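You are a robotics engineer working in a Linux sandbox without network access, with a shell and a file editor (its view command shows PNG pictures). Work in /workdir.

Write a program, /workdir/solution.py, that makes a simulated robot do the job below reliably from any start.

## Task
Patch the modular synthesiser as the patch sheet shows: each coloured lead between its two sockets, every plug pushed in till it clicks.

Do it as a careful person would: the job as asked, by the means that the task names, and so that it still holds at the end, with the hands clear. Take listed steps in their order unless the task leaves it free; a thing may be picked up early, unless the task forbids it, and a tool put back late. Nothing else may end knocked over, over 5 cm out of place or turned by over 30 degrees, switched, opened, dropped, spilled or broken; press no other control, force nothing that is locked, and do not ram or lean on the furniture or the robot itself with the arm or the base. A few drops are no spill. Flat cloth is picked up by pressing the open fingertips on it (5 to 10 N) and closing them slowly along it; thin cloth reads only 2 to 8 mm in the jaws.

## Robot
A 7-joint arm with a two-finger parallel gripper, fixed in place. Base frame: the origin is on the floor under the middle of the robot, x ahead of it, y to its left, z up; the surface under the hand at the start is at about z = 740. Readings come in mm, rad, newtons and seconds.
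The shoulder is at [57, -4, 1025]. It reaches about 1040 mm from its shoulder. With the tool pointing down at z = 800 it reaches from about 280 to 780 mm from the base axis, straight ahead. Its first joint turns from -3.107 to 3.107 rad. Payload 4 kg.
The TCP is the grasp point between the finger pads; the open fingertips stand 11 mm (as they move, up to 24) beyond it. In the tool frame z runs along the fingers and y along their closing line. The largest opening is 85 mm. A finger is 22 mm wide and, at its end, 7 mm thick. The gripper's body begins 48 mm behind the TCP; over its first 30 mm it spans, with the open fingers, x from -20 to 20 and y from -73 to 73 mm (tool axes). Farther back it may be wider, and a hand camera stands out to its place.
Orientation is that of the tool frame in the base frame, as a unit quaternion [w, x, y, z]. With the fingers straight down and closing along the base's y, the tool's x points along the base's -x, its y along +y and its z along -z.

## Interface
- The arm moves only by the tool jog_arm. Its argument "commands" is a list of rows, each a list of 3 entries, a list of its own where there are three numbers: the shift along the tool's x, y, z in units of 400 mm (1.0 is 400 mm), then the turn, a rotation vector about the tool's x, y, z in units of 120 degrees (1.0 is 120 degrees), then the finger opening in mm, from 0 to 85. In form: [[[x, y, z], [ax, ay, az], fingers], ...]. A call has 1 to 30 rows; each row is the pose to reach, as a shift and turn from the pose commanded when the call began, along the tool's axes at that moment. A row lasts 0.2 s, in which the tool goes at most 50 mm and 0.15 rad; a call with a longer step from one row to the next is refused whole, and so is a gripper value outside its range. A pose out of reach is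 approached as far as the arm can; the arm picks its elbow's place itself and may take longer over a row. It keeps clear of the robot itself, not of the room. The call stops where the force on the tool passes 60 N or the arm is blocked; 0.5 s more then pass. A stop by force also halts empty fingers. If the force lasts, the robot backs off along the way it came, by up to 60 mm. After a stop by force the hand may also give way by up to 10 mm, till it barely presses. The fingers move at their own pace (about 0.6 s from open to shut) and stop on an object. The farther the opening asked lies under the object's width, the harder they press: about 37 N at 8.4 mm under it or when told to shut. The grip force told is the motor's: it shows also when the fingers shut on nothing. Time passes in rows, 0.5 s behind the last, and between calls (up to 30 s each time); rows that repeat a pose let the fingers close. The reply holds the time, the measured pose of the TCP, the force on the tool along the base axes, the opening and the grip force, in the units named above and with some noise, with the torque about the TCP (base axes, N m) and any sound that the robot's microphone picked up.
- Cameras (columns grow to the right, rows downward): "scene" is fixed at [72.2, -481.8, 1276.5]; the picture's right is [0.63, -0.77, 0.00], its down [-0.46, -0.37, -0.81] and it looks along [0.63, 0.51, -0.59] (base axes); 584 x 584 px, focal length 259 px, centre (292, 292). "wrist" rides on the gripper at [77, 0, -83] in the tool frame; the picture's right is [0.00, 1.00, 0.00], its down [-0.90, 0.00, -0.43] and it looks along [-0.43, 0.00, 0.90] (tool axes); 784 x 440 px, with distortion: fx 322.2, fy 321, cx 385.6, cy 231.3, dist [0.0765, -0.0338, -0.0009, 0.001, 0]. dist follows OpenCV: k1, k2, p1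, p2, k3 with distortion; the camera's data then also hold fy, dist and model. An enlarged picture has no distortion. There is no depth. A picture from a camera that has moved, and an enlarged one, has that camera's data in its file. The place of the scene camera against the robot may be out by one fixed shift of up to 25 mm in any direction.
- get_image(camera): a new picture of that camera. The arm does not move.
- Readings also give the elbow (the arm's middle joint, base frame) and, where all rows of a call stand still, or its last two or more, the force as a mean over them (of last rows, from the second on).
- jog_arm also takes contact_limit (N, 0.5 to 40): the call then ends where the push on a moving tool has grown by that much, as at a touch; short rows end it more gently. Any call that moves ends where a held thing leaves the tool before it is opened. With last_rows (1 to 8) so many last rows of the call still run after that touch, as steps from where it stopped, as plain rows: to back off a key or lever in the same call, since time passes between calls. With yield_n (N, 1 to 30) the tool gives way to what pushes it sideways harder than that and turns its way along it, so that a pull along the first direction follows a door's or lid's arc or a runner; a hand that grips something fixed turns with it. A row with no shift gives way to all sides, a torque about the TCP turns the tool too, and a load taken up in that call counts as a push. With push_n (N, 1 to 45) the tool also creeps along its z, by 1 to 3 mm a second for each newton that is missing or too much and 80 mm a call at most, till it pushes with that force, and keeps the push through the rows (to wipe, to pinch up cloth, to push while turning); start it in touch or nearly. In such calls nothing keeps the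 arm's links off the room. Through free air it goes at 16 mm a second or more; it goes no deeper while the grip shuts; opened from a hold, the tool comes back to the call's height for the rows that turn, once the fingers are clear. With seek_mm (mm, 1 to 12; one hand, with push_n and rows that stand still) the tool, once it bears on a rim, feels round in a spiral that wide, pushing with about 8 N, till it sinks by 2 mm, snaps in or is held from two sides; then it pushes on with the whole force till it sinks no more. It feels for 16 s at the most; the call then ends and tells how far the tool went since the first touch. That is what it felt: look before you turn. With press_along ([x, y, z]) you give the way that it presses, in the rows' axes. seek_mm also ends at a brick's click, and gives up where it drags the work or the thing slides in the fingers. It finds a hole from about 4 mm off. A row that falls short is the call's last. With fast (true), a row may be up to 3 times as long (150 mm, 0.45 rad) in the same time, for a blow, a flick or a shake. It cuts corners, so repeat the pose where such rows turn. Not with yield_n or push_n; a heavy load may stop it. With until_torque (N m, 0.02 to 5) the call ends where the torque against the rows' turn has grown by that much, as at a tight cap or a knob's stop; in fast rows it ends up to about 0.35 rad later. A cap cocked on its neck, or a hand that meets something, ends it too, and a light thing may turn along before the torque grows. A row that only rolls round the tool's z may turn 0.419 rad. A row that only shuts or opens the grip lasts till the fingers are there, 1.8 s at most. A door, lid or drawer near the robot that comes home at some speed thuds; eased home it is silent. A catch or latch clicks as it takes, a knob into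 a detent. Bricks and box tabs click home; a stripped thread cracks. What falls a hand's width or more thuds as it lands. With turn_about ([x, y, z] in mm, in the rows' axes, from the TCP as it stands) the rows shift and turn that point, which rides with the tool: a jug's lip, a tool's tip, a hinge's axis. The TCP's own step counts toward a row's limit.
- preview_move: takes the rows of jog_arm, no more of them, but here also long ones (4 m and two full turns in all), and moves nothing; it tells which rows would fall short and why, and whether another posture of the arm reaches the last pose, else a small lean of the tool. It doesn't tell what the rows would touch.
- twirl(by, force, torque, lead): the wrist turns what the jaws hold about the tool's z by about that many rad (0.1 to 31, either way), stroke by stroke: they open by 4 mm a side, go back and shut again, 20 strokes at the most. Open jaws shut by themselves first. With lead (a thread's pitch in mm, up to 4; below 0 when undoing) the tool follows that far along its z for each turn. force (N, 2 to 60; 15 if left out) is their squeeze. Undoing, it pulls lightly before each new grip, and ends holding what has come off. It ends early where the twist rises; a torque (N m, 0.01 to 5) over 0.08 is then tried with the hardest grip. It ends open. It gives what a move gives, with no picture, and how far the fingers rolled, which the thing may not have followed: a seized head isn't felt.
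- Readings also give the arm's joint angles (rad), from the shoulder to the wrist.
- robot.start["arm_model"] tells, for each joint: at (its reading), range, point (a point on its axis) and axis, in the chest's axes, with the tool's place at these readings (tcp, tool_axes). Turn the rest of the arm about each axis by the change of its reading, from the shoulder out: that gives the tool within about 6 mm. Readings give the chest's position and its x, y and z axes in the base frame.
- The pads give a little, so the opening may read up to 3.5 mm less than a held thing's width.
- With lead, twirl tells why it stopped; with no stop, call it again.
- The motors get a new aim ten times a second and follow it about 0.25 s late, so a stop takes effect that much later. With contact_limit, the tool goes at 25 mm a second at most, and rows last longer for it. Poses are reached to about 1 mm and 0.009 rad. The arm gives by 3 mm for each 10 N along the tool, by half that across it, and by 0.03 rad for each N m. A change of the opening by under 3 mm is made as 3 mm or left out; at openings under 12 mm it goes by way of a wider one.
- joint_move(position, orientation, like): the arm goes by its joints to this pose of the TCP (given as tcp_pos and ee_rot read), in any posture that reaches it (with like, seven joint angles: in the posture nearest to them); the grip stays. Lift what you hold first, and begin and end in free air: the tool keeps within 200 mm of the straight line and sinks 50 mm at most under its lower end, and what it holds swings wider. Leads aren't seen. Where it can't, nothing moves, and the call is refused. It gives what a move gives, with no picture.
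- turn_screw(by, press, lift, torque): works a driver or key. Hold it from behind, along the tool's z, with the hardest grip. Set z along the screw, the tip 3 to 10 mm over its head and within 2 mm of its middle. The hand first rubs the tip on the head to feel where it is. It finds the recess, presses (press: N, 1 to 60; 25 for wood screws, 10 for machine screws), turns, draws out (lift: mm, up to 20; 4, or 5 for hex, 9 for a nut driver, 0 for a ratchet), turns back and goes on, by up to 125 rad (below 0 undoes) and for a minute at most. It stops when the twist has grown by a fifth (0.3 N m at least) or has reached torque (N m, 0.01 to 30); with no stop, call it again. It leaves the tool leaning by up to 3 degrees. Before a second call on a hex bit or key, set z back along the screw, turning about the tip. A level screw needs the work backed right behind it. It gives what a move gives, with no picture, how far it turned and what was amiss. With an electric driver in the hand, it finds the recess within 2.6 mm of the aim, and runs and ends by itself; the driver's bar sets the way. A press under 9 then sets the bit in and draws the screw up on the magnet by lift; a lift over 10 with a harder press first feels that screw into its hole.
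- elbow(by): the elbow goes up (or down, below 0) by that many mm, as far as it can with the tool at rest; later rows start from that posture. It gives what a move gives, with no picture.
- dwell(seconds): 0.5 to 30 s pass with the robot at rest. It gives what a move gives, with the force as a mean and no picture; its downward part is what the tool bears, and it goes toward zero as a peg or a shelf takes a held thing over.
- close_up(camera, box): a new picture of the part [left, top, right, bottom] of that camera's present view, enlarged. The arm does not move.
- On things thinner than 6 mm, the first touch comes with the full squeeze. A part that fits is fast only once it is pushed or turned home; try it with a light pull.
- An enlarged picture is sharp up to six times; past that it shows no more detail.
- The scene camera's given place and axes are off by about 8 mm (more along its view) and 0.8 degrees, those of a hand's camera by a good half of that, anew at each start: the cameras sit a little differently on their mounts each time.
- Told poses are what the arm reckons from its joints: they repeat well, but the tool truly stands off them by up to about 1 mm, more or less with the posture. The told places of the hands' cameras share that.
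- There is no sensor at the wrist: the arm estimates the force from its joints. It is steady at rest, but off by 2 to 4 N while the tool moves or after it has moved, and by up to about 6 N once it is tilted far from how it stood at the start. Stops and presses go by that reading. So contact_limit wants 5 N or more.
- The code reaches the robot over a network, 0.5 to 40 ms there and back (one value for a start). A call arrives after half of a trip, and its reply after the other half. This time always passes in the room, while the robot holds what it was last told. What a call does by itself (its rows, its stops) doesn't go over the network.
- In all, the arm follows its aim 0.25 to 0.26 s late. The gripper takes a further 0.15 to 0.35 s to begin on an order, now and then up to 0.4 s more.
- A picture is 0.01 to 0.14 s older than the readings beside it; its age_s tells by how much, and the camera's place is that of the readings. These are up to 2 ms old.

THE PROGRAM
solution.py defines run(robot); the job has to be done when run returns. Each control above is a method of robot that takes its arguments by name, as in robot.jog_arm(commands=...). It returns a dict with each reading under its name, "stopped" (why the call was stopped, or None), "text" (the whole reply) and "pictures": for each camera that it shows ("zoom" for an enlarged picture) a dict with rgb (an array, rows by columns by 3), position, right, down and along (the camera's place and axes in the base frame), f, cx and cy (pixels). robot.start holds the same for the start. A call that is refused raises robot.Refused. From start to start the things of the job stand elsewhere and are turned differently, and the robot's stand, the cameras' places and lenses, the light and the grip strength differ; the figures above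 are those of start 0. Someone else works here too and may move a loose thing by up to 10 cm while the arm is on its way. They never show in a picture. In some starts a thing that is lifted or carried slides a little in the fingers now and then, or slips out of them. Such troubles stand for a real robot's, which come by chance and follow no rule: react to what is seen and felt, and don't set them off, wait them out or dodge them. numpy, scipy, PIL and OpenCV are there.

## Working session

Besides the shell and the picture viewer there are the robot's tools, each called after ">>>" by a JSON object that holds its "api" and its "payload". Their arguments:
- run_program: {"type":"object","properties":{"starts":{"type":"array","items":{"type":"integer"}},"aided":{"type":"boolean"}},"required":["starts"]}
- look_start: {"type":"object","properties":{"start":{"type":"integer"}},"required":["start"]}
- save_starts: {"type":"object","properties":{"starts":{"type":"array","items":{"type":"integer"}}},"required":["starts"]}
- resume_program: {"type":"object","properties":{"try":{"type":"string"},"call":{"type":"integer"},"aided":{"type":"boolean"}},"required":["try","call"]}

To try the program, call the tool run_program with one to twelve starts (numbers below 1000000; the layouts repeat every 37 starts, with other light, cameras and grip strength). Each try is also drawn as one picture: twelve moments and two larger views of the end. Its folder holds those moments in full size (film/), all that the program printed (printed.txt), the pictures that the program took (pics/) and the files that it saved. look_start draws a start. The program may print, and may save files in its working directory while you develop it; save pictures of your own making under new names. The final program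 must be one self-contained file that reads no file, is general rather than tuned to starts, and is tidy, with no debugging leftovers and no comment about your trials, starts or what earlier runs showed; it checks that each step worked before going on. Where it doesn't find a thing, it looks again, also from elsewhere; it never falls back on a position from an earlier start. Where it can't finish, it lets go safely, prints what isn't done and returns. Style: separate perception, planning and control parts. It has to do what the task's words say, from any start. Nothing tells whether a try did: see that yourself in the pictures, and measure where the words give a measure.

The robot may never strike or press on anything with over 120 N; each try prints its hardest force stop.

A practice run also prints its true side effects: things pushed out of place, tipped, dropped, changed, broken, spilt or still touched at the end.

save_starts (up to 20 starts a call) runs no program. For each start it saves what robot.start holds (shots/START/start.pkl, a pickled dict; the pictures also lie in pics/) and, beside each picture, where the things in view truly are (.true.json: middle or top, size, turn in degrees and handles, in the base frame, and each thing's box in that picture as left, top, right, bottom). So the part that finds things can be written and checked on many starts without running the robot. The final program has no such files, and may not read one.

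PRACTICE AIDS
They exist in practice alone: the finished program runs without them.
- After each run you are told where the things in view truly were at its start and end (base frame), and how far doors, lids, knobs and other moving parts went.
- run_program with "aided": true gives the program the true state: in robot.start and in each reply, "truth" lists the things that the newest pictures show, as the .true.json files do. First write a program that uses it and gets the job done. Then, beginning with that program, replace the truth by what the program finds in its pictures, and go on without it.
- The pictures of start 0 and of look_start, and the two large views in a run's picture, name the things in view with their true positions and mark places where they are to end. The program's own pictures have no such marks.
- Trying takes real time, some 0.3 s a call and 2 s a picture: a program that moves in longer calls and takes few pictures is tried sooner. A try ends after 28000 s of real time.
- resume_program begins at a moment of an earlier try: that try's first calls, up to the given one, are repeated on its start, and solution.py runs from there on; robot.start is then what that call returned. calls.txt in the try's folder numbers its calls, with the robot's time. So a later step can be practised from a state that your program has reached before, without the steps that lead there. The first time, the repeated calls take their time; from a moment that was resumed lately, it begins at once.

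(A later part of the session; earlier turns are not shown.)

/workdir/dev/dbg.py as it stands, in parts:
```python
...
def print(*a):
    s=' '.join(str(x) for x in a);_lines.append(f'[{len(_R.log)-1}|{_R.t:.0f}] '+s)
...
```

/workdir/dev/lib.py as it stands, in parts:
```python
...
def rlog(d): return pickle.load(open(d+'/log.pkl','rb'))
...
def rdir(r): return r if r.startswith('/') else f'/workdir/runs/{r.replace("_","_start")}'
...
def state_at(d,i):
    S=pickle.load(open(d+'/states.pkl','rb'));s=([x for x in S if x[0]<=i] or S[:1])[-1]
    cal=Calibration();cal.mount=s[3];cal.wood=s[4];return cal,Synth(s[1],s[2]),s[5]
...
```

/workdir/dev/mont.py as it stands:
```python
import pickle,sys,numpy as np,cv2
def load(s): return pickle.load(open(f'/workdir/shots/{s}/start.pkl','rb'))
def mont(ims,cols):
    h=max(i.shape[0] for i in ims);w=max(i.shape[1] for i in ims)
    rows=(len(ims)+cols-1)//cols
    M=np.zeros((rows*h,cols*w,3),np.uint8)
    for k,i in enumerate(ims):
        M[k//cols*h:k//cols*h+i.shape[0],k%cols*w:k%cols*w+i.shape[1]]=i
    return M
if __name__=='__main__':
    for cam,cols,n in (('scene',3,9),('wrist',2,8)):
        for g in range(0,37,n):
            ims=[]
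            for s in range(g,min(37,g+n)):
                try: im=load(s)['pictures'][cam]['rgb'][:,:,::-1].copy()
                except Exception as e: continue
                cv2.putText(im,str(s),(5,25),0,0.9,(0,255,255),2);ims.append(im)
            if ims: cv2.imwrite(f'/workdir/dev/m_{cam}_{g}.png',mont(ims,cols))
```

```bash
cd /workdir/dev; cat src/80_job.py dbg.py; cat lib.py off.py offplan.py sh.py tr.sh q.py exp_lift.py
```

```text
# =============================================================================
# Control: the job
# =============================================================================

MOST_ROUNDS = 45
MOST_IDLE_ROUNDS = 14
PUSH_FORCES = (30.0, 45.0)
TOUCH_LIMIT, CORD_LIMIT = 8.0, 14.0

# Looks, as (target in desk coordinates, azimuth against the synthesiser's, tilt, distance).
DESK_LOOKS = (((0, 60, 20), 0, 6, 400), ((-370, 50, 0), 20, 0, 400), ((370, 50, 0), -25, 0, 400))
PANEL_LOOKS = (((-60, 0, 57), -45, 22, 340), ((60, 0, 57), 30, 22, 340))
SHEET_LOOKS = (((0, -260, 200), -5, 40, 480), ((0, -260, 200), -20, 35, 420), ((0, -260, 160), 15, 45, 540))
SEARCH_LOOKS = (((-150, 120, 0), -30, 0, 330), ((150, 120, 0), -60, 0, 330),
                ((-480, -20, 0), 0, 15, 430), ((480, -20, 0), -40, 15, 430))


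class GiveUp(Exception):
    """The job cannot go on."""


class Job:
    """Looks, lets the planner choose a move, makes it, and looks again, till every plug is home."""

    def __init__(self, robot):
        self.arm = Arm(robot)
        self.kinematics = self.arm.kinematics
        self.start_view = View(robot.start["pictures"]["wrist"], self.arm.calibration)
        self.synth = None
        self.scene = None
        self.patch = {}
        self.clicked = set()
        self.failures = []
        self.trail = []

    @property
    def desk_z(self):
        return self.synth.desk_z if self.synth else NOMINAL_DESK_Z

    # ---- going about with empty fingers

    def rise(self):
        pose = self.arm.pose
        if pose.place[2] < self.desk_z + TRAVEL_HEIGHT - 5:
            clear = self.kinematics.within_reach(pose.at_height(max(pose.place[2], self.desk_z + 120)))
            self.arm.follow([clear, overhead(self.kinematics, pose, self.desk_z)])

    def travel(self, pose, posture):
        """Go by the joints; where the arm finds no way, by way of an upright posture."""
        self.rise()
        try:
            self.arm.swing_to(pose, posture)
        except Setback:
            self.arm.swing_to(*self.kinematics.upright(self.kinematics.bearing(pose.place), 0))
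            self.arm.swing_to(pose, posture)

    def look(self, target, azimuth, tilt, distance):
        """A picture of the target, or None where the arm does not get there."""
        pose, postures = reachable_viewpoint(self.kinematics, self.desk_z, target, azimuth, tilt, distance)
        for posture in sorted(postures, key=lambda joints: np.abs(joints - self.arm.joints).sum()):
            try:
                self.travel(pose, posture)
                self.arm.set_opening(WIDE_OPEN)
                return self.arm.view()
            except Setback as setback:
                print("A look failed:", setback)
        return None

    def looks(self, table):
        for target, azimuth, tilt, distance in table:
            view = self.look(self.synth.on_desk(target), self.synth.azimuth + azimuth, tilt, distance)
            if view:
                yield view

    # ---- finding out how things stand

    def search_synth(self, view):
        """Find the synthesiser in that picture, or else look round for it."""
        centre = self.synth.origin if self.synth else self.arm.pose.place
        bearing = self.kinematics.bearing(centre)
        for turn, reach in [*grid((0, -30, 30), (560, 430)), *grid((-60, 60), (520,)), (None, None)]:
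            synth = find_synth(view, self.synth) if view else None
            if synth:
                return synth
            if reach:
                target = self.kinematics.shoulder * (1, 1, 0) + heading(bearing + turn) * reach
                view = self.look(target + UP * (self.desk_z + SOCKET_HEIGHT), bearing + turn - 10, 5, 430)
        raise GiveUp("the synthesiser was not found")

    def calibrate(self):
        """Fit the camera's mount and the panel together, from views that agree on where the panel is."""
        for _ in range(3):
            views = list(self.looks(PANEL_LOOKS + DESK_LOOKS[::-1]))
            self.arm.calibration.mount = np.zeros(6)
            synth = self.synth
            for reach in (9, 3.5, 3.5):
                synth, _ = fit_synth(views, synth, reach, height_doubt=10, calibrate=True)
            close = views[:len(PANEL_LOOKS)] + views[-1:]
            if all(count_of(LAMPS, match_marks(view, synth, 2.5)[0]) >= 3 for view in close):
                self.synth = synth
                self.arm.calibration.learn_wood(views, synth)
                return
            self.synth = self.search_synth(views[-1] if views else None)
        raise GiveUp("the panel could not be measured")

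    def read_patch(self):
        for look in SHEET_LOOKS:
            for _ in self.looks([look]):
                for zoom in (1.7, 1.2):
                    patch = read_sheet(self.arm.close_view(self.synth.on_desk(look[0]), zoom), self.synth)
                    if patch:
                        return patch
        raise GiveUp("the patch sheet could not be read")

    def missing_plugs(self):
        """The colours of which fewer than two plugs are in sight."""
        seated = [colour for colour, _ in self.scene.seated.values()]
        return [colour for colour in self.patch if seated.count(colour) + len(self.scene.loose[colour]) < 2]

    def survey(self):
        """Look at the panel and the desk; at less where a begun lead is in sight, at more where plugs are not."""
        views = list(self.looks(DESK_LOOKS[:1]))
        self.synth = self.search_synth(views[0] if views else None)
        edge = self.scene.edge if self.scene else None
        if edge and views:
            self.scene = Scene.seen_in(views, self.synth, edge)
            for colour, _ in self.scene.seated.values():
                if any(np.linalg.norm(plug.place - self.synth.origin) < 330 for plug in self.scene.loose[colour]):
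                    return
        views += self.looks(DESK_LOOKS[1:])
        self.scene = Scene.seen_in(views, self.synth, edge)
        for look in SEARCH_LOOKS:
            if self.missing_plugs():
                views += self.looks([look])
                self.scene = Scene.seen_in(views, self.synth, self.scene.edge)

    def unfinished(self):
        """The sockets that do not yet have their plug home, with the colour that belongs there."""
        def home(number, colour):
            seen, gap = self.scene.seated.get(number, (None, 0))
            return seen == colour and gap < 4.5 and number in self.clicked
        return {number: colour for colour, sockets in self.patch.items() for number in sockets
                if not (self.scene and home(number, colour))}

    # ---- handling a plug

    def sight_plug(self, plug, earlier_views):
        """The plug as a close look, and those before it, show it."""
        view = self.arm.close_view(plug.place, 2.5)
        found, score = plug_on_desk(view, plug.colour, plug.place)
        if score < 0.3:
            raise Setback(f"the {plug.colour} plug is not where it was seen")
        views = [*earlier_views, view]
        found, agreement = plug_close_up(views, found, self.desk_z)
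        if agreement < 0.5 or abs(wrap(found.azimuth - plug.azimuth)) > 40:
            raise Setback(f"the {plug.colour} plug does not lie as it was seen")
        return found, view

    def sight_grip(self, expected):
        """How the plug sits between the fingers, and the picture that shows it."""
        pose = self.arm.pose
        view = self.arm.close_view(pose.to_base(expected.point(-12)), 2.5)
        grip = held_plug(view, pose, expected)
        if grip is None or not self.arm.holds_plug:
            raise Setback(f"the {expected.colour} plug is not held properly")
        return grip, view

    def pick_up(self, move):
        """Take the move's plug off the desk; returns the grip."""
        arm = self.arm
        self.travel(overhead(self.kinematics, move.grasp(self.desk_z), self.desk_z), move.posture)
        arm.set_opening(GRASP_OPENING + 12)
        views = []
        for level in range(len(LOOK_HEIGHTS)):
            arm.follow([descent(self.kinematics, move.grasp(self.desk_z))[level]], stride=25.0)
            plug, view = self.sight_plug(move.plug, views)
            views.append(view)
            move = replace(move, plug=plug)
        grasp = move.grasp(self.desk_z)
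        arm.set_opening(GRASP_OPENING)
        try:
            arm.creep([grasp.shifted(UP * 20), grasp], TOUCH_LIMIT)
        except Setback:
            if np.linalg.norm(arm.pose.place - grasp.place) > 4.5:
                raise
        grip = move.plug.in_tool(arm.pose)
        self.trail = [arm.pose]
        arm.set_opening(0.0)
        if not arm.holds_plug:
            raise Setback(f"the fingers shut to {arm.width:.1f} mm on the {move.plug.colour} plug")
        self.carry([self.kinematics.within_reach(grasp.shifted(UP * 25))], cautious=True)
        return self.sight_grip(grip)[0]

    def carry(self, corners, cautious):
        """Take the held plug through the corners, noting the way so that it can be brought back."""
        here = self.arm.pose.turned_near(self.trail[-1].azimuth)
        turns = 360 * round((here.azimuth - corners[0].azimuth) / 360)
        path = fine_path(self.kinematics, here, [replace(c, azimuth=c.azimuth + turns) for c in corners], 25.0)
        try:
            if cautious:
                self.arm.creep(path, CORD_LIMIT)
            else:
                self.arm.follow(path, stride=25.0, smoothing=6)
        finally:
            reached = self.arm.pose
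            nearest = np.argmin([row_count(reached.turned_near(pose.azimuth), pose, 25.0) for pose in path])
            self.trail += path[:nearest + 1]
        if not self.arm.holds_plug:
            raise Setback("the plug has slipped out of the fingers")

    def let_go(self):
        """Open the fingers a little and draw them off the plug."""
        self.arm.set_opening(GRASP_OPENING)
        self.trail = []
        pose = self.arm.pose
        self.arm.follow([pose.shifted(unit(UP - pose.axes[:, 2]) * 35)], stride=15.0)

    def sight_socket(self, number, view):
        """The panel, shifted to where that socket's ring shows, or else the marks round it."""
        offset = socket_offset(view, self.synth, number)
        if offset is not None:
            return replace(self.synth, origin=self.synth.origin + offset)
        synth, marks = fit_synth([self.arm.view()], self.synth, 3.9, height_doubt=0.5)
        if len(marks) < 4:
            raise Setback("the panel is not where it was seen")
        return synth

    def push_home(self, number, grip):
        """Push till the plug clicks; returns how far it then stands out from home."""
        for force in PUSH_FORCES:
            if self.arm.press(self.synth.inward, force):
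                self.clicked.add(number)
            grip, _ = self.sight_grip(grip)
            gap = (self.synth.socket(number) - grip.in_base(self.arm.pose).point(0)) @ self.synth.inward
            if number in self.clicked or gap > PIN_LENGTH - 5:
                break
        return gap

    def insert(self, number, grip):
        """From before the socket, bring the pin into it and push it home."""
        for _ in range(3):
            for gap in (PIN_LENGTH + 23, PIN_LENGTH + 3):
                grip, view = self.sight_grip(grip)
                synth = self.sight_socket(number, view)
                pose = holding(grip, synth.plug_at(number, grip.colour, gap))
                if not clears_things(pose.shifted(synth.inward * (gap - 12)), PLUG_WIDTH, synth, 0.0):
                    raise Setback("the plug has turned too far in the fingers")
                self.arm.creep([pose], CORD_LIMIT)
            self.clicked.discard(number)
            if self.push_home(number, grip) < PIN_LENGTH - 12 or number in self.clicked:
                return
            self.arm.follow([holding(grip, synth.plug_at(number, grip.colour, STANDOFF))], stride=10.0)
        raise Setback(f"the pin did not find socket {number}")

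    def make(self, move):
        grip = self.pick_up(move)
        for corners, cautious in move.stages(self.scene, self.kinematics, self.arm.pose, grip):
            self.carry(corners, cautious)
        if move.socket:
            self.insert(move.socket, grip)
        self.let_go()

    def press_again(self, number):
        """Take hold of a plug that is in its socket but has not clicked, and push it home."""
        colour, gap = self.scene.seated[number]
        plug = self.synth.plug_at(number, colour, max(gap, 0.0))
        for tilt in Planner(self.scene, self.patch, self.kinematics, []).inserting_tilts(colour, number):
            level = lying_plug(colour, np.zeros(3), 0, 0)
            grip = level.in_tool(grasp_pose(level, tilt, False, 0).shifted(np.array([-3.0, 0, -3.0])))
            pose = holding(grip, plug)
            entry = overhead(self.kinematics, pose, self.desk_z)
            above = pose.shifted(UP * 45)
            for posture in self.kinematics.postures(entry):
                if self.kinematics.follow(posture, fine_path(self.kinematics, entry, [above, pose], 40)) is not None:
                    self.travel(entry, posture)
                    self.arm.set_opening(GRASP_OPENING)
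                    self.arm.follow([above], stride=25.0)
                    self.arm.creep([pose], TOUCH_LIMIT)
                    self.arm.set_opening(0.0)
                    self.clicked.discard(number)
                    if self.push_home(number, grip) < 1.5:
                        self.clicked.add(number)
                    self.let_go()
                    return
        raise Setback(f"the plug in socket {number} is out of reach")

    def recover(self):
        """After a setback: bring a held plug back to where it lay, and get the hand clear."""
        arm = self.arm
        try:
            in_socket = self.synth.case_distance(arm.pose.place) < GRIP_POINT + PIN_LENGTH - 8
            if arm.opening == 0 and arm.width > 2 and len(self.trail) > 1 and not in_socket:
                arm.follow(self.trail[:0:-1], stride=25.0)
                arm.creep([self.trail[0].shifted(UP * 2)], TOUCH_LIMIT)
        except Setback as setback:
            print("The plug could not be laid back:", setback)
        try:
            if arm.opening == 0:
                self.let_go()
            self.rise()
        except Setback as setback:
            print("The hand could not be drawn back:", setback)

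    # ---- the whole

    def one_round(self):
        """Do the next step towards the patch."""
        for number, colour in self.unfinished().items():
            if self.scene.seated.get(number, (None,))[0] == colour:
                return self.press_again(number)
        move = Planner(self.scene, self.patch, self.kinematics, self.failures).next_move()
        if move is None:
            raise Setback("no loose plug can be taken")
        try:
            self.make(move)
        except Setback:
            self.failures.append(move.plug.place)
            raise

    def work(self):
        self.synth = self.search_synth(self.start_view)
        self.calibrate()
        self.patch = self.read_patch()
        fewest, idle_rounds = math.inf, 0
        for _ in range(MOST_ROUNDS):
            self.survey()
            left = len(self.unfinished())
            if not left:
                return
            idle_rounds = 0 if left < fewest else idle_rounds + 1
            fewest = min(fewest, left)
            if idle_rounds > MOST_IDLE_ROUNDS:
                break
            try:
                self.one_round()
            except Setback as setback:
                print("Setback:", setback)
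                self.recover()
        raise GiveUp("too many steps failed")


def run(robot):
    job = Job(robot)
    try:
        job.work()
        print("Patched:", ", ".join(f"{colour} {a} to {b}" for colour, (a, b) in job.patch.items()))
    except (GiveUp, Setback) as reason:
        job.recover()
        left = ", ".join(f"{colour} in socket {number}" for number, colour in job.unfinished().items())
        print(f"Stopped, as {reason}. Not done: {left or 'the whole patch'}.")


# ---- development wrapper
import time as _time, pickle as _pickle, traceback as _tb
_lines=[]
_print=print
def print(*a):
    s=' '.join(str(x) for x in a);_lines.append(f'[{len(_R.log)-1}|{_R.t:.0f}] '+s)
class _Rec:
    def __init__(s,robot): s._r=robot;s.start=robot.start;s.Refused=robot.Refused;s.log=[('start',{},s._strip(robot.start))];s.t=0;s.truth={}
    def _strip(s,r):
        r=dict(r);r['pictures']={c:{k:v for k,v in p.items() if k!='rgb'} for c,p in r.get('pictures',{}).items()};return r
    def __getattr__(s,name):
        f=getattr(s._r,name)
        def g(**kw):
            r=f(**kw);s.log.append((name,kw,s._strip(r)));s.t=r.get('t',s.t)
            x=[l for l in r.get('text','').splitlines() if l.startswith(('heard','stopped','the tool went'))]
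            if x: print('   ~',name,' | '.join(x)[:170])
            return r
        return g
def _fmt(j,x):
    if isinstance(x,Move):
        d=j.synth.desk_coordinates
        return f'{x.plug.colour}@{d(x.plug.place).round()} az{wrap(x.plug.azimuth-j.synth.azimuth):.0f} tilt{x.tilt} f{int(x.flipped)} -> {x.socket or d(x.goal.place).round()} park{None if x.park is None else d(x.park)[:2].round()} turn{x.turn:.0f}'
    if isinstance(x,Plug): return f'{x.place.round(1)} th{math.degrees(math.atan2(x.axis[2],-x.axis[0])):.1f}'
    if isinstance(x,float): return f'{x:.1f}'
    return str(x)
def _trace(name,before=False):
    f=getattr(Job,name)
    def g(j,*a,**k):
        if before: print(name,*[_fmt(j,x) for x in a])
        r=f(j,*a,**k)
        if name=='survey':
            d=j.synth.desk_coordinates;_states.append((len(_R.log)-1,j.synth.origin,j.synth.azimuth,j.arm.calibration.mount.copy(),j.arm.calibration.wood,j.scene.edge))
            print('survey',{n:(c[0],round(float(g_),1)) for n,(c,g_) in j.scene.seated.items()},' '.join(f'{c[0]}({d(p.place)[0]:.0f},{d(p.place)[1]:.0f},{wrap(p.azimuth-j.synth.azimuth):.0f})' for c,ps in j.scene.loose.items() for p in ps))
            if len(_states)>=_MAXROUNDS: raise GiveUp('round limit of the test')
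        elif name=='sight_plug': print('  plug',j.synth.desk_coordinates(r[0].place).round(1),f'az{wrap(r[0].azimuth-j.synth.azimuth):.1f} p{r[0].pitch:.1f}')
        elif name=='sight_socket': print('  socket',((r.origin-j.synth.origin)@j.synth.panel_axes).round(1))
        elif not before: print(' ',name,_fmt(j,r[0] if isinstance(r,tuple) else r))
        return r
    setattr(Job,name,g)
_states=[];_MAXROUNDS=99
for _n in ('survey','sight_plug','sight_grip','sight_socket','push_home'): _trace(_n)
for _n in ('make','press_again'): _trace(_n,True)
_run=run
def run(robot):
    global _R
    _R=_Rec(robot);t0=_time.time();np.set_printoptions(suppress=True)
    try: _run(_R)
    except Exception: print(_tb.format_exc())
    finally:
        _pickle.dump(_R.log,open('log.pkl','wb'));_pickle.dump(_states,open('states.pkl','wb'))
        open('trace.txt','w').write('\n'.join(_lines)+'\n')
        _print(_lines[-1][-300:],'| setbacks',sum('Setback:' in l for l in _lines),'| real',round(_time.time()-t0))
import glob,pickle,json,time,sys
_src=''.join(open(f).read() for f in sorted(glob.glob('/workdir/dev/src/*.py')))
open('/workdir/dev/built.py','w').write(_src)
sys.path.insert(0,'/workdir/dev')
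from built import *
from mont import mont,load
np.set_printoptions(suppress=True,precision=2,linewidth=170)
def things(s):
    T={}
    for c in ('scene','wrist'):
        for t in json.load(open(f'/workdir/shots/{s}/pics/000_{c}.true.json'))['things']: T[(t['name'],tuple(t['centre']))]=t
    return list(T.values())
def true_plug(t):
    a=direction(t['yaw']-90,t['tilt']-90);return Plug(t['name'].split()[0],np.array(t['centre'])-14*a,a)
def true_synth(T):
    for t in T:
        if t['name'].startswith('mod'): return Synth(np.array(t['centre'])-61.6*heading(t['yaw']+90)-7*UP,t['yaw']+90)
def pic(f):
    j=json.load(open(f[:-4]+'.json'));j['rgb']=cv2.imread(f)[:,:,::-1].copy();return j
def rlog(d): return pickle.load(open(d+'/log.pkl','rb'))
def run_views(d,cal,kind='wrist'):
    return [View(pic(f),cal) for f in sorted(glob.glob(f'{d}/pics/*_{kind}.png'))]
def survey_of(d):
    cal=Calibration();V=run_views(d,cal)[:7]
    sy=next(s for s in map(find_synth,V) if s)
    for reach in (9,3.5,3.5): sy,m=fit_synth(V,sy,reach,10,True)
    cal.learn_wood(V,sy);return cal,V,sy
def rdir(r): return r if r.startswith('/') else f'/workdir/runs/{r.replace("_","_start")}'
def run_pics(d):
    L=rlog(d);F=sorted((f for f in glob.glob(d+'/pics/*.png') if not f.split('/')[-1].startswith('000')),key=lambda f:int(f.split('/')[-1].split('_')[0]))
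    return dict(zip([i for i,x in enumerate(L) if x[0] in('get_image','close_up')],F))
def pose_at(L,i):
    r=next(x[2] for x in L[i::-1] if 'tcp_pos' in x[2]);w,x,y,z=r['ee_rot']
    return Pose.from_axes(r['tcp_pos'],Rotation.from_quat([x,y,z,w]).as_matrix())
def state_at(d,i):
    S=pickle.load(open(d+'/states.pkl','rb'));s=([x for x in S if x[0]<=i] or S[:1])[-1]
    cal=Calibration();cal.mount=s[3];cal.wood=s[4];return cal,Synth(s[1],s[2]),s[5]
def view_at(d,i): return View(pic(run_pics(d)[i]),state_at(d,i)[0])
from lib import *
S=pickle.load(open('synths.pkl','rb'))
PATCH={'red':(1,5),'yellow':(2,8),'blue':(4,6),'green':(7,10),'purple':(9,11)}
def syn(s):
    sy=true_synth(things(s))
    if sy is None and s in S: sy=Synth(S[s][0]*(1,1,0)+UP*797,S[s][1])
    return sy
def kin(s): return Kinematics(pickle.load(open(f'/workdir/shots/{s}/start.pkl','rb')))
def true_leads(s):
    T=things(s);out={}
    for t in T:
        if not t['name'].endswith('lead'): continue
        c=t['name'].split()[0];P=[true_plug(x) for x in T if x['name']==c+' synthesiser plug']
        k=np.array(t['corners']);near=k[np.argsort(-k[:,2])[:2]];far=k[np.argsort(-k[:,2])[2:]]
        if len(P)<2:
            a=P[0].axis if P else unit((near.mean(0)-far.mean(0))*(1,1,0))
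            P=[lying_plug(c,q+a*22,azimuth_of(a),740) for q in near]
        out[c]=P
    return out
def true_scene(s,colours=None,seated=None):
    sy=syn(s);loose=true_leads(s);maps={}
    for c in LEAD_CHROMA:
        if c not in loose or (colours and c not in colours): loose[c]=[]
        m=np.zeros((len(DESK_FRONT),len(DESK_RIGHT)),np.float32);P=loose[c]
        px=lambda p:tuple(int(v) for v in ((sy.desk_coordinates(p)[:2]-(DESK_RIGHT[0],DESK_FRONT[0]))/DESK_CELL).round())
        if P:
            n=CORD_LENGTH[c]/2-30;ends=[p.point(BOOT_END+n) for p in P];apex=np.mean(ends,0)-P[0].axis*20
            for p,e in zip(P,ends):
                cv2.line(m,px(p.point(9)),px(p.point(31)),1,6);cv2.line(m,px(p.point(31)),px(e),1,2);cv2.line(m,px(e),px(apex),1,2)
        m*=sy.case_distance(sy.on_desk(desk_grid(3.)))>2
        maps[c]=m
    x0=EDGE_X(s)
    return Scene(sy,(np.array([x0,0,740.]),np.array([-1.,0,0])),seated or {},loose,maps)
def EDGE_X(s):
    sy=syn(s);return min([sy.on_desk((0,200,0))[0]]+[p.point(-30)[0]-15 for P in true_leads(s).values() for p in P])
from off import *
def fmt(sy,x):
    d=sy.desk_coordinates
    return f'{x.plug.colour[0]}({d(x.plug.place)[0]:.0f},{d(x.plug.place)[1]:.0f},{wrap(x.plug.azimuth-sy.azimuth):.0f})t{x.tilt:.0f}{"f"*x.flipped}>'+(f'{x.socket}' if x.socket else f'({d(x.goal.place)[0]:.0f},{d(x.goal.place)[1]:.0f})')+('' if x.park is None else 'LR'[int(d(x.park)[0]>RINGS[x.socket-1,0])])+(f'd{x.draw:.0f}' if x.draw else '')+f'/{x.turn:.0f}'
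for s in map(int,sys.argv[1:]):
    if syn(s) is None: continue
    t=time.time();K=kin(s);left=set(true_leads(s));seated={};out=[]
    while left:
        sc=true_scene(s,left,dict(seated));P=Planner(sc,PATCH,K,[]);sy=sc.synth
        ring=[(c,sc.ringed_foot(c)) for c in left if sc.ringed_foot(c)]
        if ring and not out:
            c,m=P.first_possible(P.tightening_moves(*ring[0]));side=ring[0][1]
            ok=[g.tilt for g in cheek_grasps(sy,side) if approach_from_above(K,740,[g.shifted(UP*20),g,*hop_path(sy,side,g)])][:1]
            out.append('RING '+(fmt(sy,m) if m else 'NONE')+f' hop{ok}')
        c=next(c for c in P.lead_order() if c in left);m=P.next_move()
        if m is None: out.append('NONE '+c);break
        if m.plug.colour!=c: out.append('SKIP '+c)
        c=m.plug.colour;out.append(fmt(sy,m));left.discard(c);seated.update({n:c for n in PATCH[c]})
    print(s,' '.join(out),f'[{time.time()-t:.0f}s]',flush=True)
# sh.py cols scale run:call,call ...   (nearest picture at or before each call)
from lib import *
ims=[];sc=float(sys.argv[2])
for a in sys.argv[3:]:
    r,cs=a.split(':');P=run_pics(rdir(r))
    for c in cs.split(','):
        k=max(i for i in P if i<=int(c));im=cv2.resize(cv2.imread(P[k]),None,fx=sc,fy=sc,interpolation=cv2.INTER_AREA)
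        cv2.putText(im,f'{r}:{k}',(5,16),0,0.5,(0,255,255),1);ims.append(im)
cv2.imwrite('/workdir/dev/o.png',mont(ims,int(sys.argv[1])))
#!/bin/bash
# short trace
for r in "$@"; do echo "== $r"; grep -vE '\]   (plug|sight_grip|socket)' /workdir/runs/${r/_/_start}/trace.txt | sed -E 's/; the commanded pose.*//; s/the force on the tool changed by as much as was asked/CONTACT/; s/it sank and bears again, or is held from two sides/sank/; s/the tool went since the first touch/went/; s/stopped in row [0-9]+: //; s/   ~ jog_arm/ ~/; s/[\x27]//g; s/\. +/ /g' | awk '/went:.*snap.*sank/{next} /survey/{sub(/\{.*\}/,"{" gsub(/\(., /,"&") "}")} {print}' | cut -c1-190; done
from lib import *
d=rdir(sys.argv[1]);L=rlog(d);a,b=map(int,sys.argv[2].split('-'))
for i in range(a,b+1):
    n,kw,r=L[i]
    if 'tcp_pos' not in r: print(i,n);continue
    cal,sy,e=state_at(d,i);p=pose_at(L,i)
    print(i,n,f"t{r['t']:.1f}",sy.desk_coordinates(p.place).round(0),f'az{wrap(p.azimuth-sy.azimuth):.0f} ti{p.tilt:.0f} le{p.lean:.0f}','F',(np.array(r['ft_force'])@sy.desk_axes).round(1),'w',r['width'],'j',np.array(r['joint angles']).round(2),{k:v for k,v in kw.items() if k not in('commands','position','orientation','like','press_along')},len(kw.get('commands',[])),(r['stopped'] or '')[:60])

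def run(robot):
    np.set_printoptions(suppress=True,precision=1)
    job=Job(robot);arm=job.arm
    job.synth=job.search_synth(job.start_view);job.calibrate();sy=job.synth
    side=1 if abs(sy.azimuth-47)<3 or np.linalg.norm(sy.origin[:2]-(467.4,-45.5))>3 else -1
    def say(t): print(t,sy.desk_coordinates(arm.pose.place),'F',np.array(arm.reading['ft_force'])@sy.desk_axes,'w',arm.width,(arm.reading['stopped'] or '')[:50],[l for l in arm.reading['text'].splitlines() if l.startswith('heard')])
    p=Pose(sy.on_desk((side*223,-65,128+FINGER_TIP)),sy.azimuth,0)
    e=overhead(job.kinematics,p,job.desk_z)
    job.travel(e,job.kinematics.postures(e)[0]);arm.set_opening(24.)
    arm.follow([p.shifted(UP*10)]);say('over')
    arm.jog(resampled([arm.pose,p.shifted(-UP*12)],2),contact_limit=6);say('touch')
    arm.set_opening(0.);say('shut')
    a=arm.pose
    def at(up,back,inw): return replace(a.shifted(sy.desk_axes@(-side*inw,-back,up)),azimuth=a.azimuth+side*math.degrees(back/413))
    arm.jog([at(12,0,0),at(21,0,2),at(23,0,3),at(23,4,3),at(23,16,3.5),at(23,31,4),at(23,40,4),at(20,40,4),at(13,40,2),at(5,40,1),at(0,40,1)]);say("moved")
    arm.set_opening(24.);say('open');job.rise()
    V=list(job.looks(DESK_LOOKS[:1]+DESK_LOOKS[1+(side>0):][:1]));s2=find_synth(V[0],sy);print(sy.desk_coordinates(s2.origin),s2.azimuth-sy.azimuth,sy.desk_coordinates(s2.on_desk((side*190,-2,0))))
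```

```bash
cd /workdir/dev; ls ../runs; ./tr.sh 009_13 | head -90; python - <<'E'
from lib import *
L=rlog(rdir('009_13'))
n=0
for i,(c,kw,r) in enumerate(L):
    if kw.get('seek_mm') or (r.get('stopped')):
        print(i,repr(r['text'])[:900]);n+=1
        if n>2: break
print(L[5][2].keys())
E
```

```text
002_start1
004_start0
005_start0
006_start0
007_start1
007_start13
007_start14
007_start2
007_start24
007_start7
008_start13
008_start2
009_start1
009_start13
009_start2
009_start24
010_start13
011_start13
012_start13
012_start18
013_start13
014_start13
014_start24
== 009_13
[9|41] A look failed: joint_move was refused: it found no way there; nothing moved
[20|64] survey {0} r(316,48,-165) r(272,60,-165) y(-422,106,167) y(-379,116,167) b(123,158,-105) b(135,114,-106) g(-186,150,175) g(-232,146,174) p(412,-7,-169) p(457,-16,-169)
[20|64] make blue@[135 114 7.] az-106 tilt18.0 f0 -> 4 park[160 50.] turn106
[41|126]   push_home 4.5
[47|137] survey {1} r(272,60,-166) r(317,48,-165) y(-379,116,162) b(73,79,-52) g(-187,150,173) g(-233,145,173) p(413,-7,-172) p(458,-15,-172)
[47|137] make blue@[73 79 7.] az-52 tilt18.0 f0 -> 6 parkNone turn52
[65|173]   push_home 1.2
[75|192] survey {2} r(317,49,-164) r(272,60,-165) y(-423,106,167) y(-379,117,164) g(-232,146,174) g(-187,150,173) p(412,-6,-169) p(458,-15,-169)
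[75|192] make green@[-187 150 7.] az173 tilt18.0 f0 -> 7 park[268 90.] turn-173
[87|220]  ~ CONTACT
[87|220] Setback: CONTACT
[89|224]  ~ CONTACT
[89|224] The plug could not be laid back: CONTACT
[99|252] survey {2} r(272,60,-165) r(316,49,-165) y(-423,106,167) y(-379,116,163) g(-232,146,174) g(-189,153,172) p(412,-6,-169) p(457,-15,-169)
[99|252] make yellow@[-379 116 7.] az163 tilt18.0 f0 -> 2 park[148 50.] turn197
[121|327]   push_home 0.5
[131|348] survey {3} r(272,60,-165) r(316,49,-165) y(-34,90,-40) g(-232,145,174) g(-190,152,171) p(412,-6,-170) p(457,-15,-170)
[131|348] make yellow@[-34 90 7.] az-40 tilt14.0 f0 -> 8 parkNone turn40
[149|386]   push_home -1.9
[152|390] A look failed: the arm fell short of a pose
[154|401] A look failed: joint_move was refused: it found no way there; nothing moved
[163|428] survey {4} r(317,48,-164) r(272,59,-165) g(-189,152,172) g(-232,145,174) p(412,-7,-169) p(457,-16,-170)
[163|428] make purple@[412 -7 7.] az-169 tilt18.0 f0 -> 11 park[-88 90.] turn-191
[185|490]   push_home 4.3
[189|502] A look failed: joint_move was refused: it found no way there; nothing moved
[192|513] survey {5} r(272,60,-166) r(317,48,-165) g(-189,152,171) g(-232,144,172) p(67,120,58)
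[192|513] make purple@[ 67 120 7.] az58 tilt14.0 f0 -> 9 parkNone turn-58
[201|542] Setback: the fingers shut to 16.9 mm on the purple plug
[205|553] A look failed: joint_move was refused: it found no way there; nothing moved
[208|564] survey {5} r(272,60,-165) r(317,47,-164) g(-189,152,171) g(-232,145,173) p(68,124,63)
[208|564] make purple@[ 68 124 7.] az63 tilt18.0 f0 -> 9 parkNone turn-63
[226|610]   push_home 3.4
[230|624] A look failed: joint_move was refused: it found no way there; nothing moved
[237|645] survey {7} r(272,59,-165) r(316,48,-165) g(-231,145,174) g(-189,152,171)
[237|645] press_again 8
[243|678]  ~ went: [1.0, 0.5, 0.6]
[244|678] Setback: the yellow plug is not held properly
[254|697] survey {7} r(317,48,-165) r(272,60,-165) g(-189,152,172) g(-232,145,172)
[254|697] press_again 8
[260|730]  ~ went: [1.5, -0.1, 1.7]
[262|747]  ~ went: [0.4, 0.8, 0.7]
[263|747] Setback: the yellow plug is not held properly
[265|751] The hand could not be drawn back: the arm fell short of a pose
[273|767] survey {7} r(272,60,-165) r(317,48,-165) g(-231,145,174) g(-189,153,172)
[273|767] press_again 8
[279|800]  ~ went: [0.5, 0.2, 0.2]
[281|817]  ~ went: [0.0, -0.3, 0.0]
[282|817]   push_home -1.7
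[292|837] survey {7} r(272,60,-165) r(317,48,-165) g(-189,152,171) g(-232,145,172)
[292|837] make green@[-232 145 7.] az172 tilt18.0 f0 -> 10 parkNone turn-172
[304|875]  ~ CONTACT
[304|875] Setback: CONTACT
[308|885] The hand could not be drawn back: the arm fell short of a pose
[316|910] survey {7} r(317,48,-165) r(272,59,-165) g(-227,167,52) g(-83,59,-137)
[316|910] make green@[-227 167 7.] az52 tilt14.0 f0 -> 10 parkNone turn-52
[328|932]  ~ CONTACT
[328|932] Setback: CONTACT
[340|955] survey {7} r(272,60,-166) r(316,48,-165) g(-224,183,57) g(-87,49,-129)
[340|955] Stopped, as round limit of the test Not done: red in socket 1, red in socket 5, green in socket 7, green in socket 10.
40 "t: 126.3\ntcp_pos: [474.9, 44.9, 824.9]\nee_rot: [-0.145, 0.075, 0.987, 0.004]\nft_force: [-2.2, -1.0, -1.2]\nmean force: [-7.17, -0.26, 5.49]\nmoment: [-0.02, 0.08, -0.05]\nwidth: 14.8\nfinger_force: 30.5\njoint angles: [-0.456, 0.965, -0.962, 1.593, 0.648, 1.267, 2.327]\nelbow: [364.0, -158.0, 1269.1]\njoints allow a turn about the tool's z of: [6.283, -1.222]\nthe tool went since the first touch: [20.4, -3.1, -10.7]\nchest position: [-0.1, 0.0, 1024.7]\nchest axes: [[1.0, 0.0, 0.0], [0.0, 1.0, 0.0], [0.0, 0.0, 1.0]]\nheard: snap\nstopped in row 10: it sank and bears again, or is held from two sides; the commanded pose is now the measured one"
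64 "t: 173.2\ntcp_pos: [463.8, -25.8, 825.2]\nee_rot: [-0.167, 0.07, 0.983, 0.0]\nft_force: [-1.7, -2.1, -1.5]\nmean force: [-6.98, -1.71, 5.51]\nmoment: [0.07, 0.04, -0.06]\nwidth: 14.8\nfinger_force: 30.5\njoint angles: [-0.307, 0.78, -0.396, 1.6, 0.265, 1.162, 2.822]\nelbow: [338.1, -94.8, 1326.0]\njoints allow a turn about the tool's z of: [6.283, -1.047]\nthe tool went since the first touch: [18.0, -2.4, -10.9]\nchest position: [-0.1, 0.0, 1024.7]\nchest axes: [[1.0, 0.0, 0.0], [0.0, 1.0, 0.0], [0.0, 0.0, 1.0]]\nheard: snap\nstopped in row 10: it sank and bears again, or is held from two sides; the commanded pose is now the measured one"
87 "t: 220.2\ntcp_pos: [355.8, 158.8, 864.6]\nee_rot: [-0.011, 0.99, -0.129, -0.06]\nft_force: [2.9, -2.9, -5.3]\nmoment: [0.29, -0.04, 0.12]\nwidth: 14.8\nfinger_force: 31.0\njoint angles: [0.412, 0.394, -0.003, 2.053, -0.112, 0.791, -0.592]\nelbow: [210.2, 60.0, 1412.9]\njoints allow a turn about the tool's z of: [3.665, -5.236]\nchest position: [-0.0, 0.0, 1024.7]\nchest axes: [[1.0, 0.0, -0.0002], [0.0, 1.0, 0.0], [0.0002, 0.0, 1.0]]\nstopped in row 4: the force on the tool changed by as much as was asked; the commanded pose now lies on the row's line, as far along as the tool got"
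dict_keys(['stopped', 'text', 't', 'tcp_pos', 'ee_rot', 'ft_force', 'moment', 'width', 'finger_force', 'joint angles', 'elbow', 'chest position', 'chest axes', 'truth', 'pictures'])
```

```bash
cd /workdir/dev; python - <<'E'
from lib import *
import collections,re
C=collections.Counter()
for d in sorted(glob.glob('/workdir/runs/00[789]*')):
    try: L=rlog(d)
    except Exception as e: continue
    for i,(c,kw,r) in enumerate(L):
        if kw.get('seek_mm'):
            t=r['text']
            g=lambda k:next((l.split(': ',1)[1] for l in t.splitlines() if l.startswith(k)),'')
            went=g('the tool went')
            prev=next(x[2] for x in L[i-1::-1] if 'tcp_pos' in x[2])
            cal,sy,e=state_at(d,i)
            print(d[-10:],i,kw['push_n'],f"dt{r['t']-prev['t']:.1f}",'moved',((np.array(r['tcp_pos'])-prev['tcp_pos'])@sy.panel_axes).round(1),'F',(np.array(r['ft_force'])@sy.panel_axes).round(0),g('heard'),'|',(r['stopped'] or '')[:60], 'w',r['width'])
        for l in r.get('text','').splitlines():
            if l.startswith('heard'): C[l]+=1
        if r.get('stopped'): C[re.sub(r'\d+','N',r['stopped'])]+=1
for k,v in C.most_common(): print(v,k)
E
```

```text
009_start1 39 30.0 dt5.0 moved [ -0.4   2.2 -32.3] F [-0. -0.  2.] snap | stopped in row 10: it sank and bears again, or is held from  w 14.8
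009_start1 63 30.0 dt11.6 moved [ -0.4   3.6 -32. ] F [-1. -1.  6.] snap | stopped in row 10: it sank and bears again, or is held from  w 14.5
009_start1 95 30.0 dt5.7 moved [  0.7   0.8 -39.1] F [0. 1. 5.] snap | stopped in row 10: it sank and bears again, or is held from  w 14.8
009_start1 119 30.0 dt18.1 moved [ -1.2   1.5 -20.8] F [-2.  1.  8.]  |  w 14.8
009_start1 121 45.0 dt16.8 moved [ 0.2 -0.5 -0.1] F [-10.  10.   8.]  |  w 14.5
009_start1 138 30.0 dt17.1 moved [ 0.2  0.1 -1.2] F [-7.  2. 11.]  |  w 14.5
009_start1 140 45.0 dt16.8 moved [-0.3  0.2 -0.5] F [-14.  -0.   7.]  |  w 14.5
009_start1 157 30.0 dt17.2 moved [ 0.  -0.3 -1.2] F [-6.  3.  8.]  |  w 14.8
009_start1 159 45.0 dt11.5 moved [  0.    1.1 -16.2] F [-0.  0.  8.] snap | stopped in row 10: it sank and bears again, or is held from  w 14.5
009_start1 236 30.0 dt6.0 moved [ -0.1   0.3 -39.6] F [ 0. -1.  8.] snap | stopped in row 10: it sank and bears again, or is held from  w 14.5
09_start13 40 30.0 dt12.6 moved [ -0.6   3.6 -31.7] F [ 1. -2.  1.] snap | stopped in row 10: it sank and bears again, or is held from  w 14.8
09_start13 64 30.0 dt8.0 moved [ -0.7   1.1 -33.2] F [ 2. -2.  0.] snap | stopped in row 10: it sank and bears again, or is held from  w 14.8
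09_start13 120 30.0 dt11.6 moved [  0.6   1.8 -35.7] F [ 1. -2.  1.] snap | stopped in row 10: it sank and bears again, or is held from  w 14.8
09_start13 148 30.0 dt5.8 moved [ -0.4   1.5 -34.6] F [ 1. -2.  1.] snap | stopped in row 10: it sank and bears again, or is held from  w 14.8
09_start13 184 30.0 dt8.6 moved [ -0.3   3.3 -31.1] F [ 2. -2.  3.] snap | stopped in row 10: it sank and bears again, or is held from  w 14.8
09_start13 225 30.0 dt6.3 moved [  0.2   2.3 -32.3] F [ 2. -2.  3.] snap | stopped in row 10: it sank and bears again, or is held from  w 14.3
09_start13 243 30.0 dt16.9 moved [-0.4  1.4 -0.2] F [ 1. -2.  8.]  |  w 16.9
09_start13 260 30.0 dt17.1 moved [-0.1  2.4 -0.1] F [  4. -13.   8.]  |  w 16.4
09_start13 262 45.0 dt16.8 moved [-0.9  0.5  0.2] F [12. -8.  9.]  |  w 16.9
09_start13 279 30.0 dt17.2 moved [-0.3  0.5 -0.1] F [ 2. -9.  8.]  |  w 16.1
09_start13 281 45.0 dt16.8 moved [ 0.3  0.  -0. ] F [-2. -6.  7.]  |  w 16.1
009_start2 39 30.0 dt5.6 moved [ -0.1   3.1 -35.5] F [-1. -4.  0.] snap | stopped in row 10: it sank and bears again, or is held from  w 14.8
009_start2 63 30.0 dt10.0 moved [  0.2   2.3 -37.1] F [-2. -2.  1.] snap | stopped in row 10: it sank and bears again, or is held from  w 14.4
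009_start2 95 30.0 dt6.3 moved [  0.3   3.6 -33.7] F [-3. -3.  2.] snap | stopped in row 10: it sank and bears again, or is held from  w 14.4
009_start2 157 30.0 dt7.4 moved [ -0.1   0.8 -37.4] F [ 0. -4.  1.] snap | stopped in row 10: it sank and bears again, or is held from  w 14.4
009_start2 237 30.0 dt6.0 moved [  0.4   0.3 -38.5] F [ 1. -4.  3.] snap | stopped in row 10: it sank and bears again, or is held from  w 14.4
009_start2 264 30.0 dt8.0 moved [ -0.7   3.1 -35.9] F [-1. -2.  1.] snap | stopped in row 10: it sank and bears again, or is held from  w 14.4
009_start2 295 30.0 dt7.5 moved [ -0.1   1.1 -37.7] F [ 0. -3.  1.] snap | stopped in row 10: it sank and bears again, or is held from  w 14.8
009_start2 319 30.0 dt6.3 moved [  0.3   1.3 -37.3] F [-1. -3.  1.] snap | stopped in row 10: it sank and bears again, or is held from  w 14.4
09_start24 39 30.0 dt5.8 moved [ -0.6   1.  -38.3] F [-0.  1.  1.] snap | stopped in row 10: it sank and bears again, or is held from  w 14.8
09_start24 63 30.0 dt5.3 moved [ -0.2  -0.1 -35. ] F [-0.  1.  2.] snap | stopped in row 10: it sank and bears again, or is held from  w 14.4
09_start24 94 30.0 dt6.2 moved [ -0.1   1.7 -36.9] F [-1.  2.  1.] snap | stopped in row 10: it sank and bears again, or is held from  w 14.8
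09_start24 119 30.0 dt5.6 moved [ -0.2   2.3 -32.7] F [-2.  1.  1.] snap | stopped in row 10: it sank and bears again, or is held from  w 14.4
09_start24 173 30.0 dt5.9 moved [ -0.5   1.5 -35.2] F [-0.  1.  2.] snap, thud | stopped in row 10: it sank and bears again, or is held from  w 14.8
09_start24 235 30.0 dt7.1 moved [ -0.1   0.1 -40.1] F [-2.  2.  2.] snap | stopped in row 10: it sank and bears again, or is held from  w 14.8
09_start24 259 30.0 dt5.2 moved [  0.1   0.3 -35.3] F [-2. -0.  1.] snap | stopped in row 10: it sank and bears again, or is held from  w 14.4
09_start24 287 30.0 dt7.1 moved [ -0.1   1.5 -37.2] F [-1.  3.  1.] snap | stopped in row 10: it sank and bears again, or is held from  w 14.8
09_start24 311 30.0 dt7.7 moved [ -0.3  -0.3 -39.9] F [-0.  1.  2.] snap | stopped in row 10: it sank and bears again, or is held from  w 14.4
28 stopped in row N: it sank and bears again, or is held from two sides; the commanded pose is now the measured one
27 heard: snap
11 stopped in row N: the force on the tool changed by as much as was asked; the commanded pose now lies on the row's line, as far along as the tool got
1 heard: snap, thud
1 stopped in row N: the force on the tool passed its limit at N N (the readings are from after the stop); the commanded pose is now the measured one
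```

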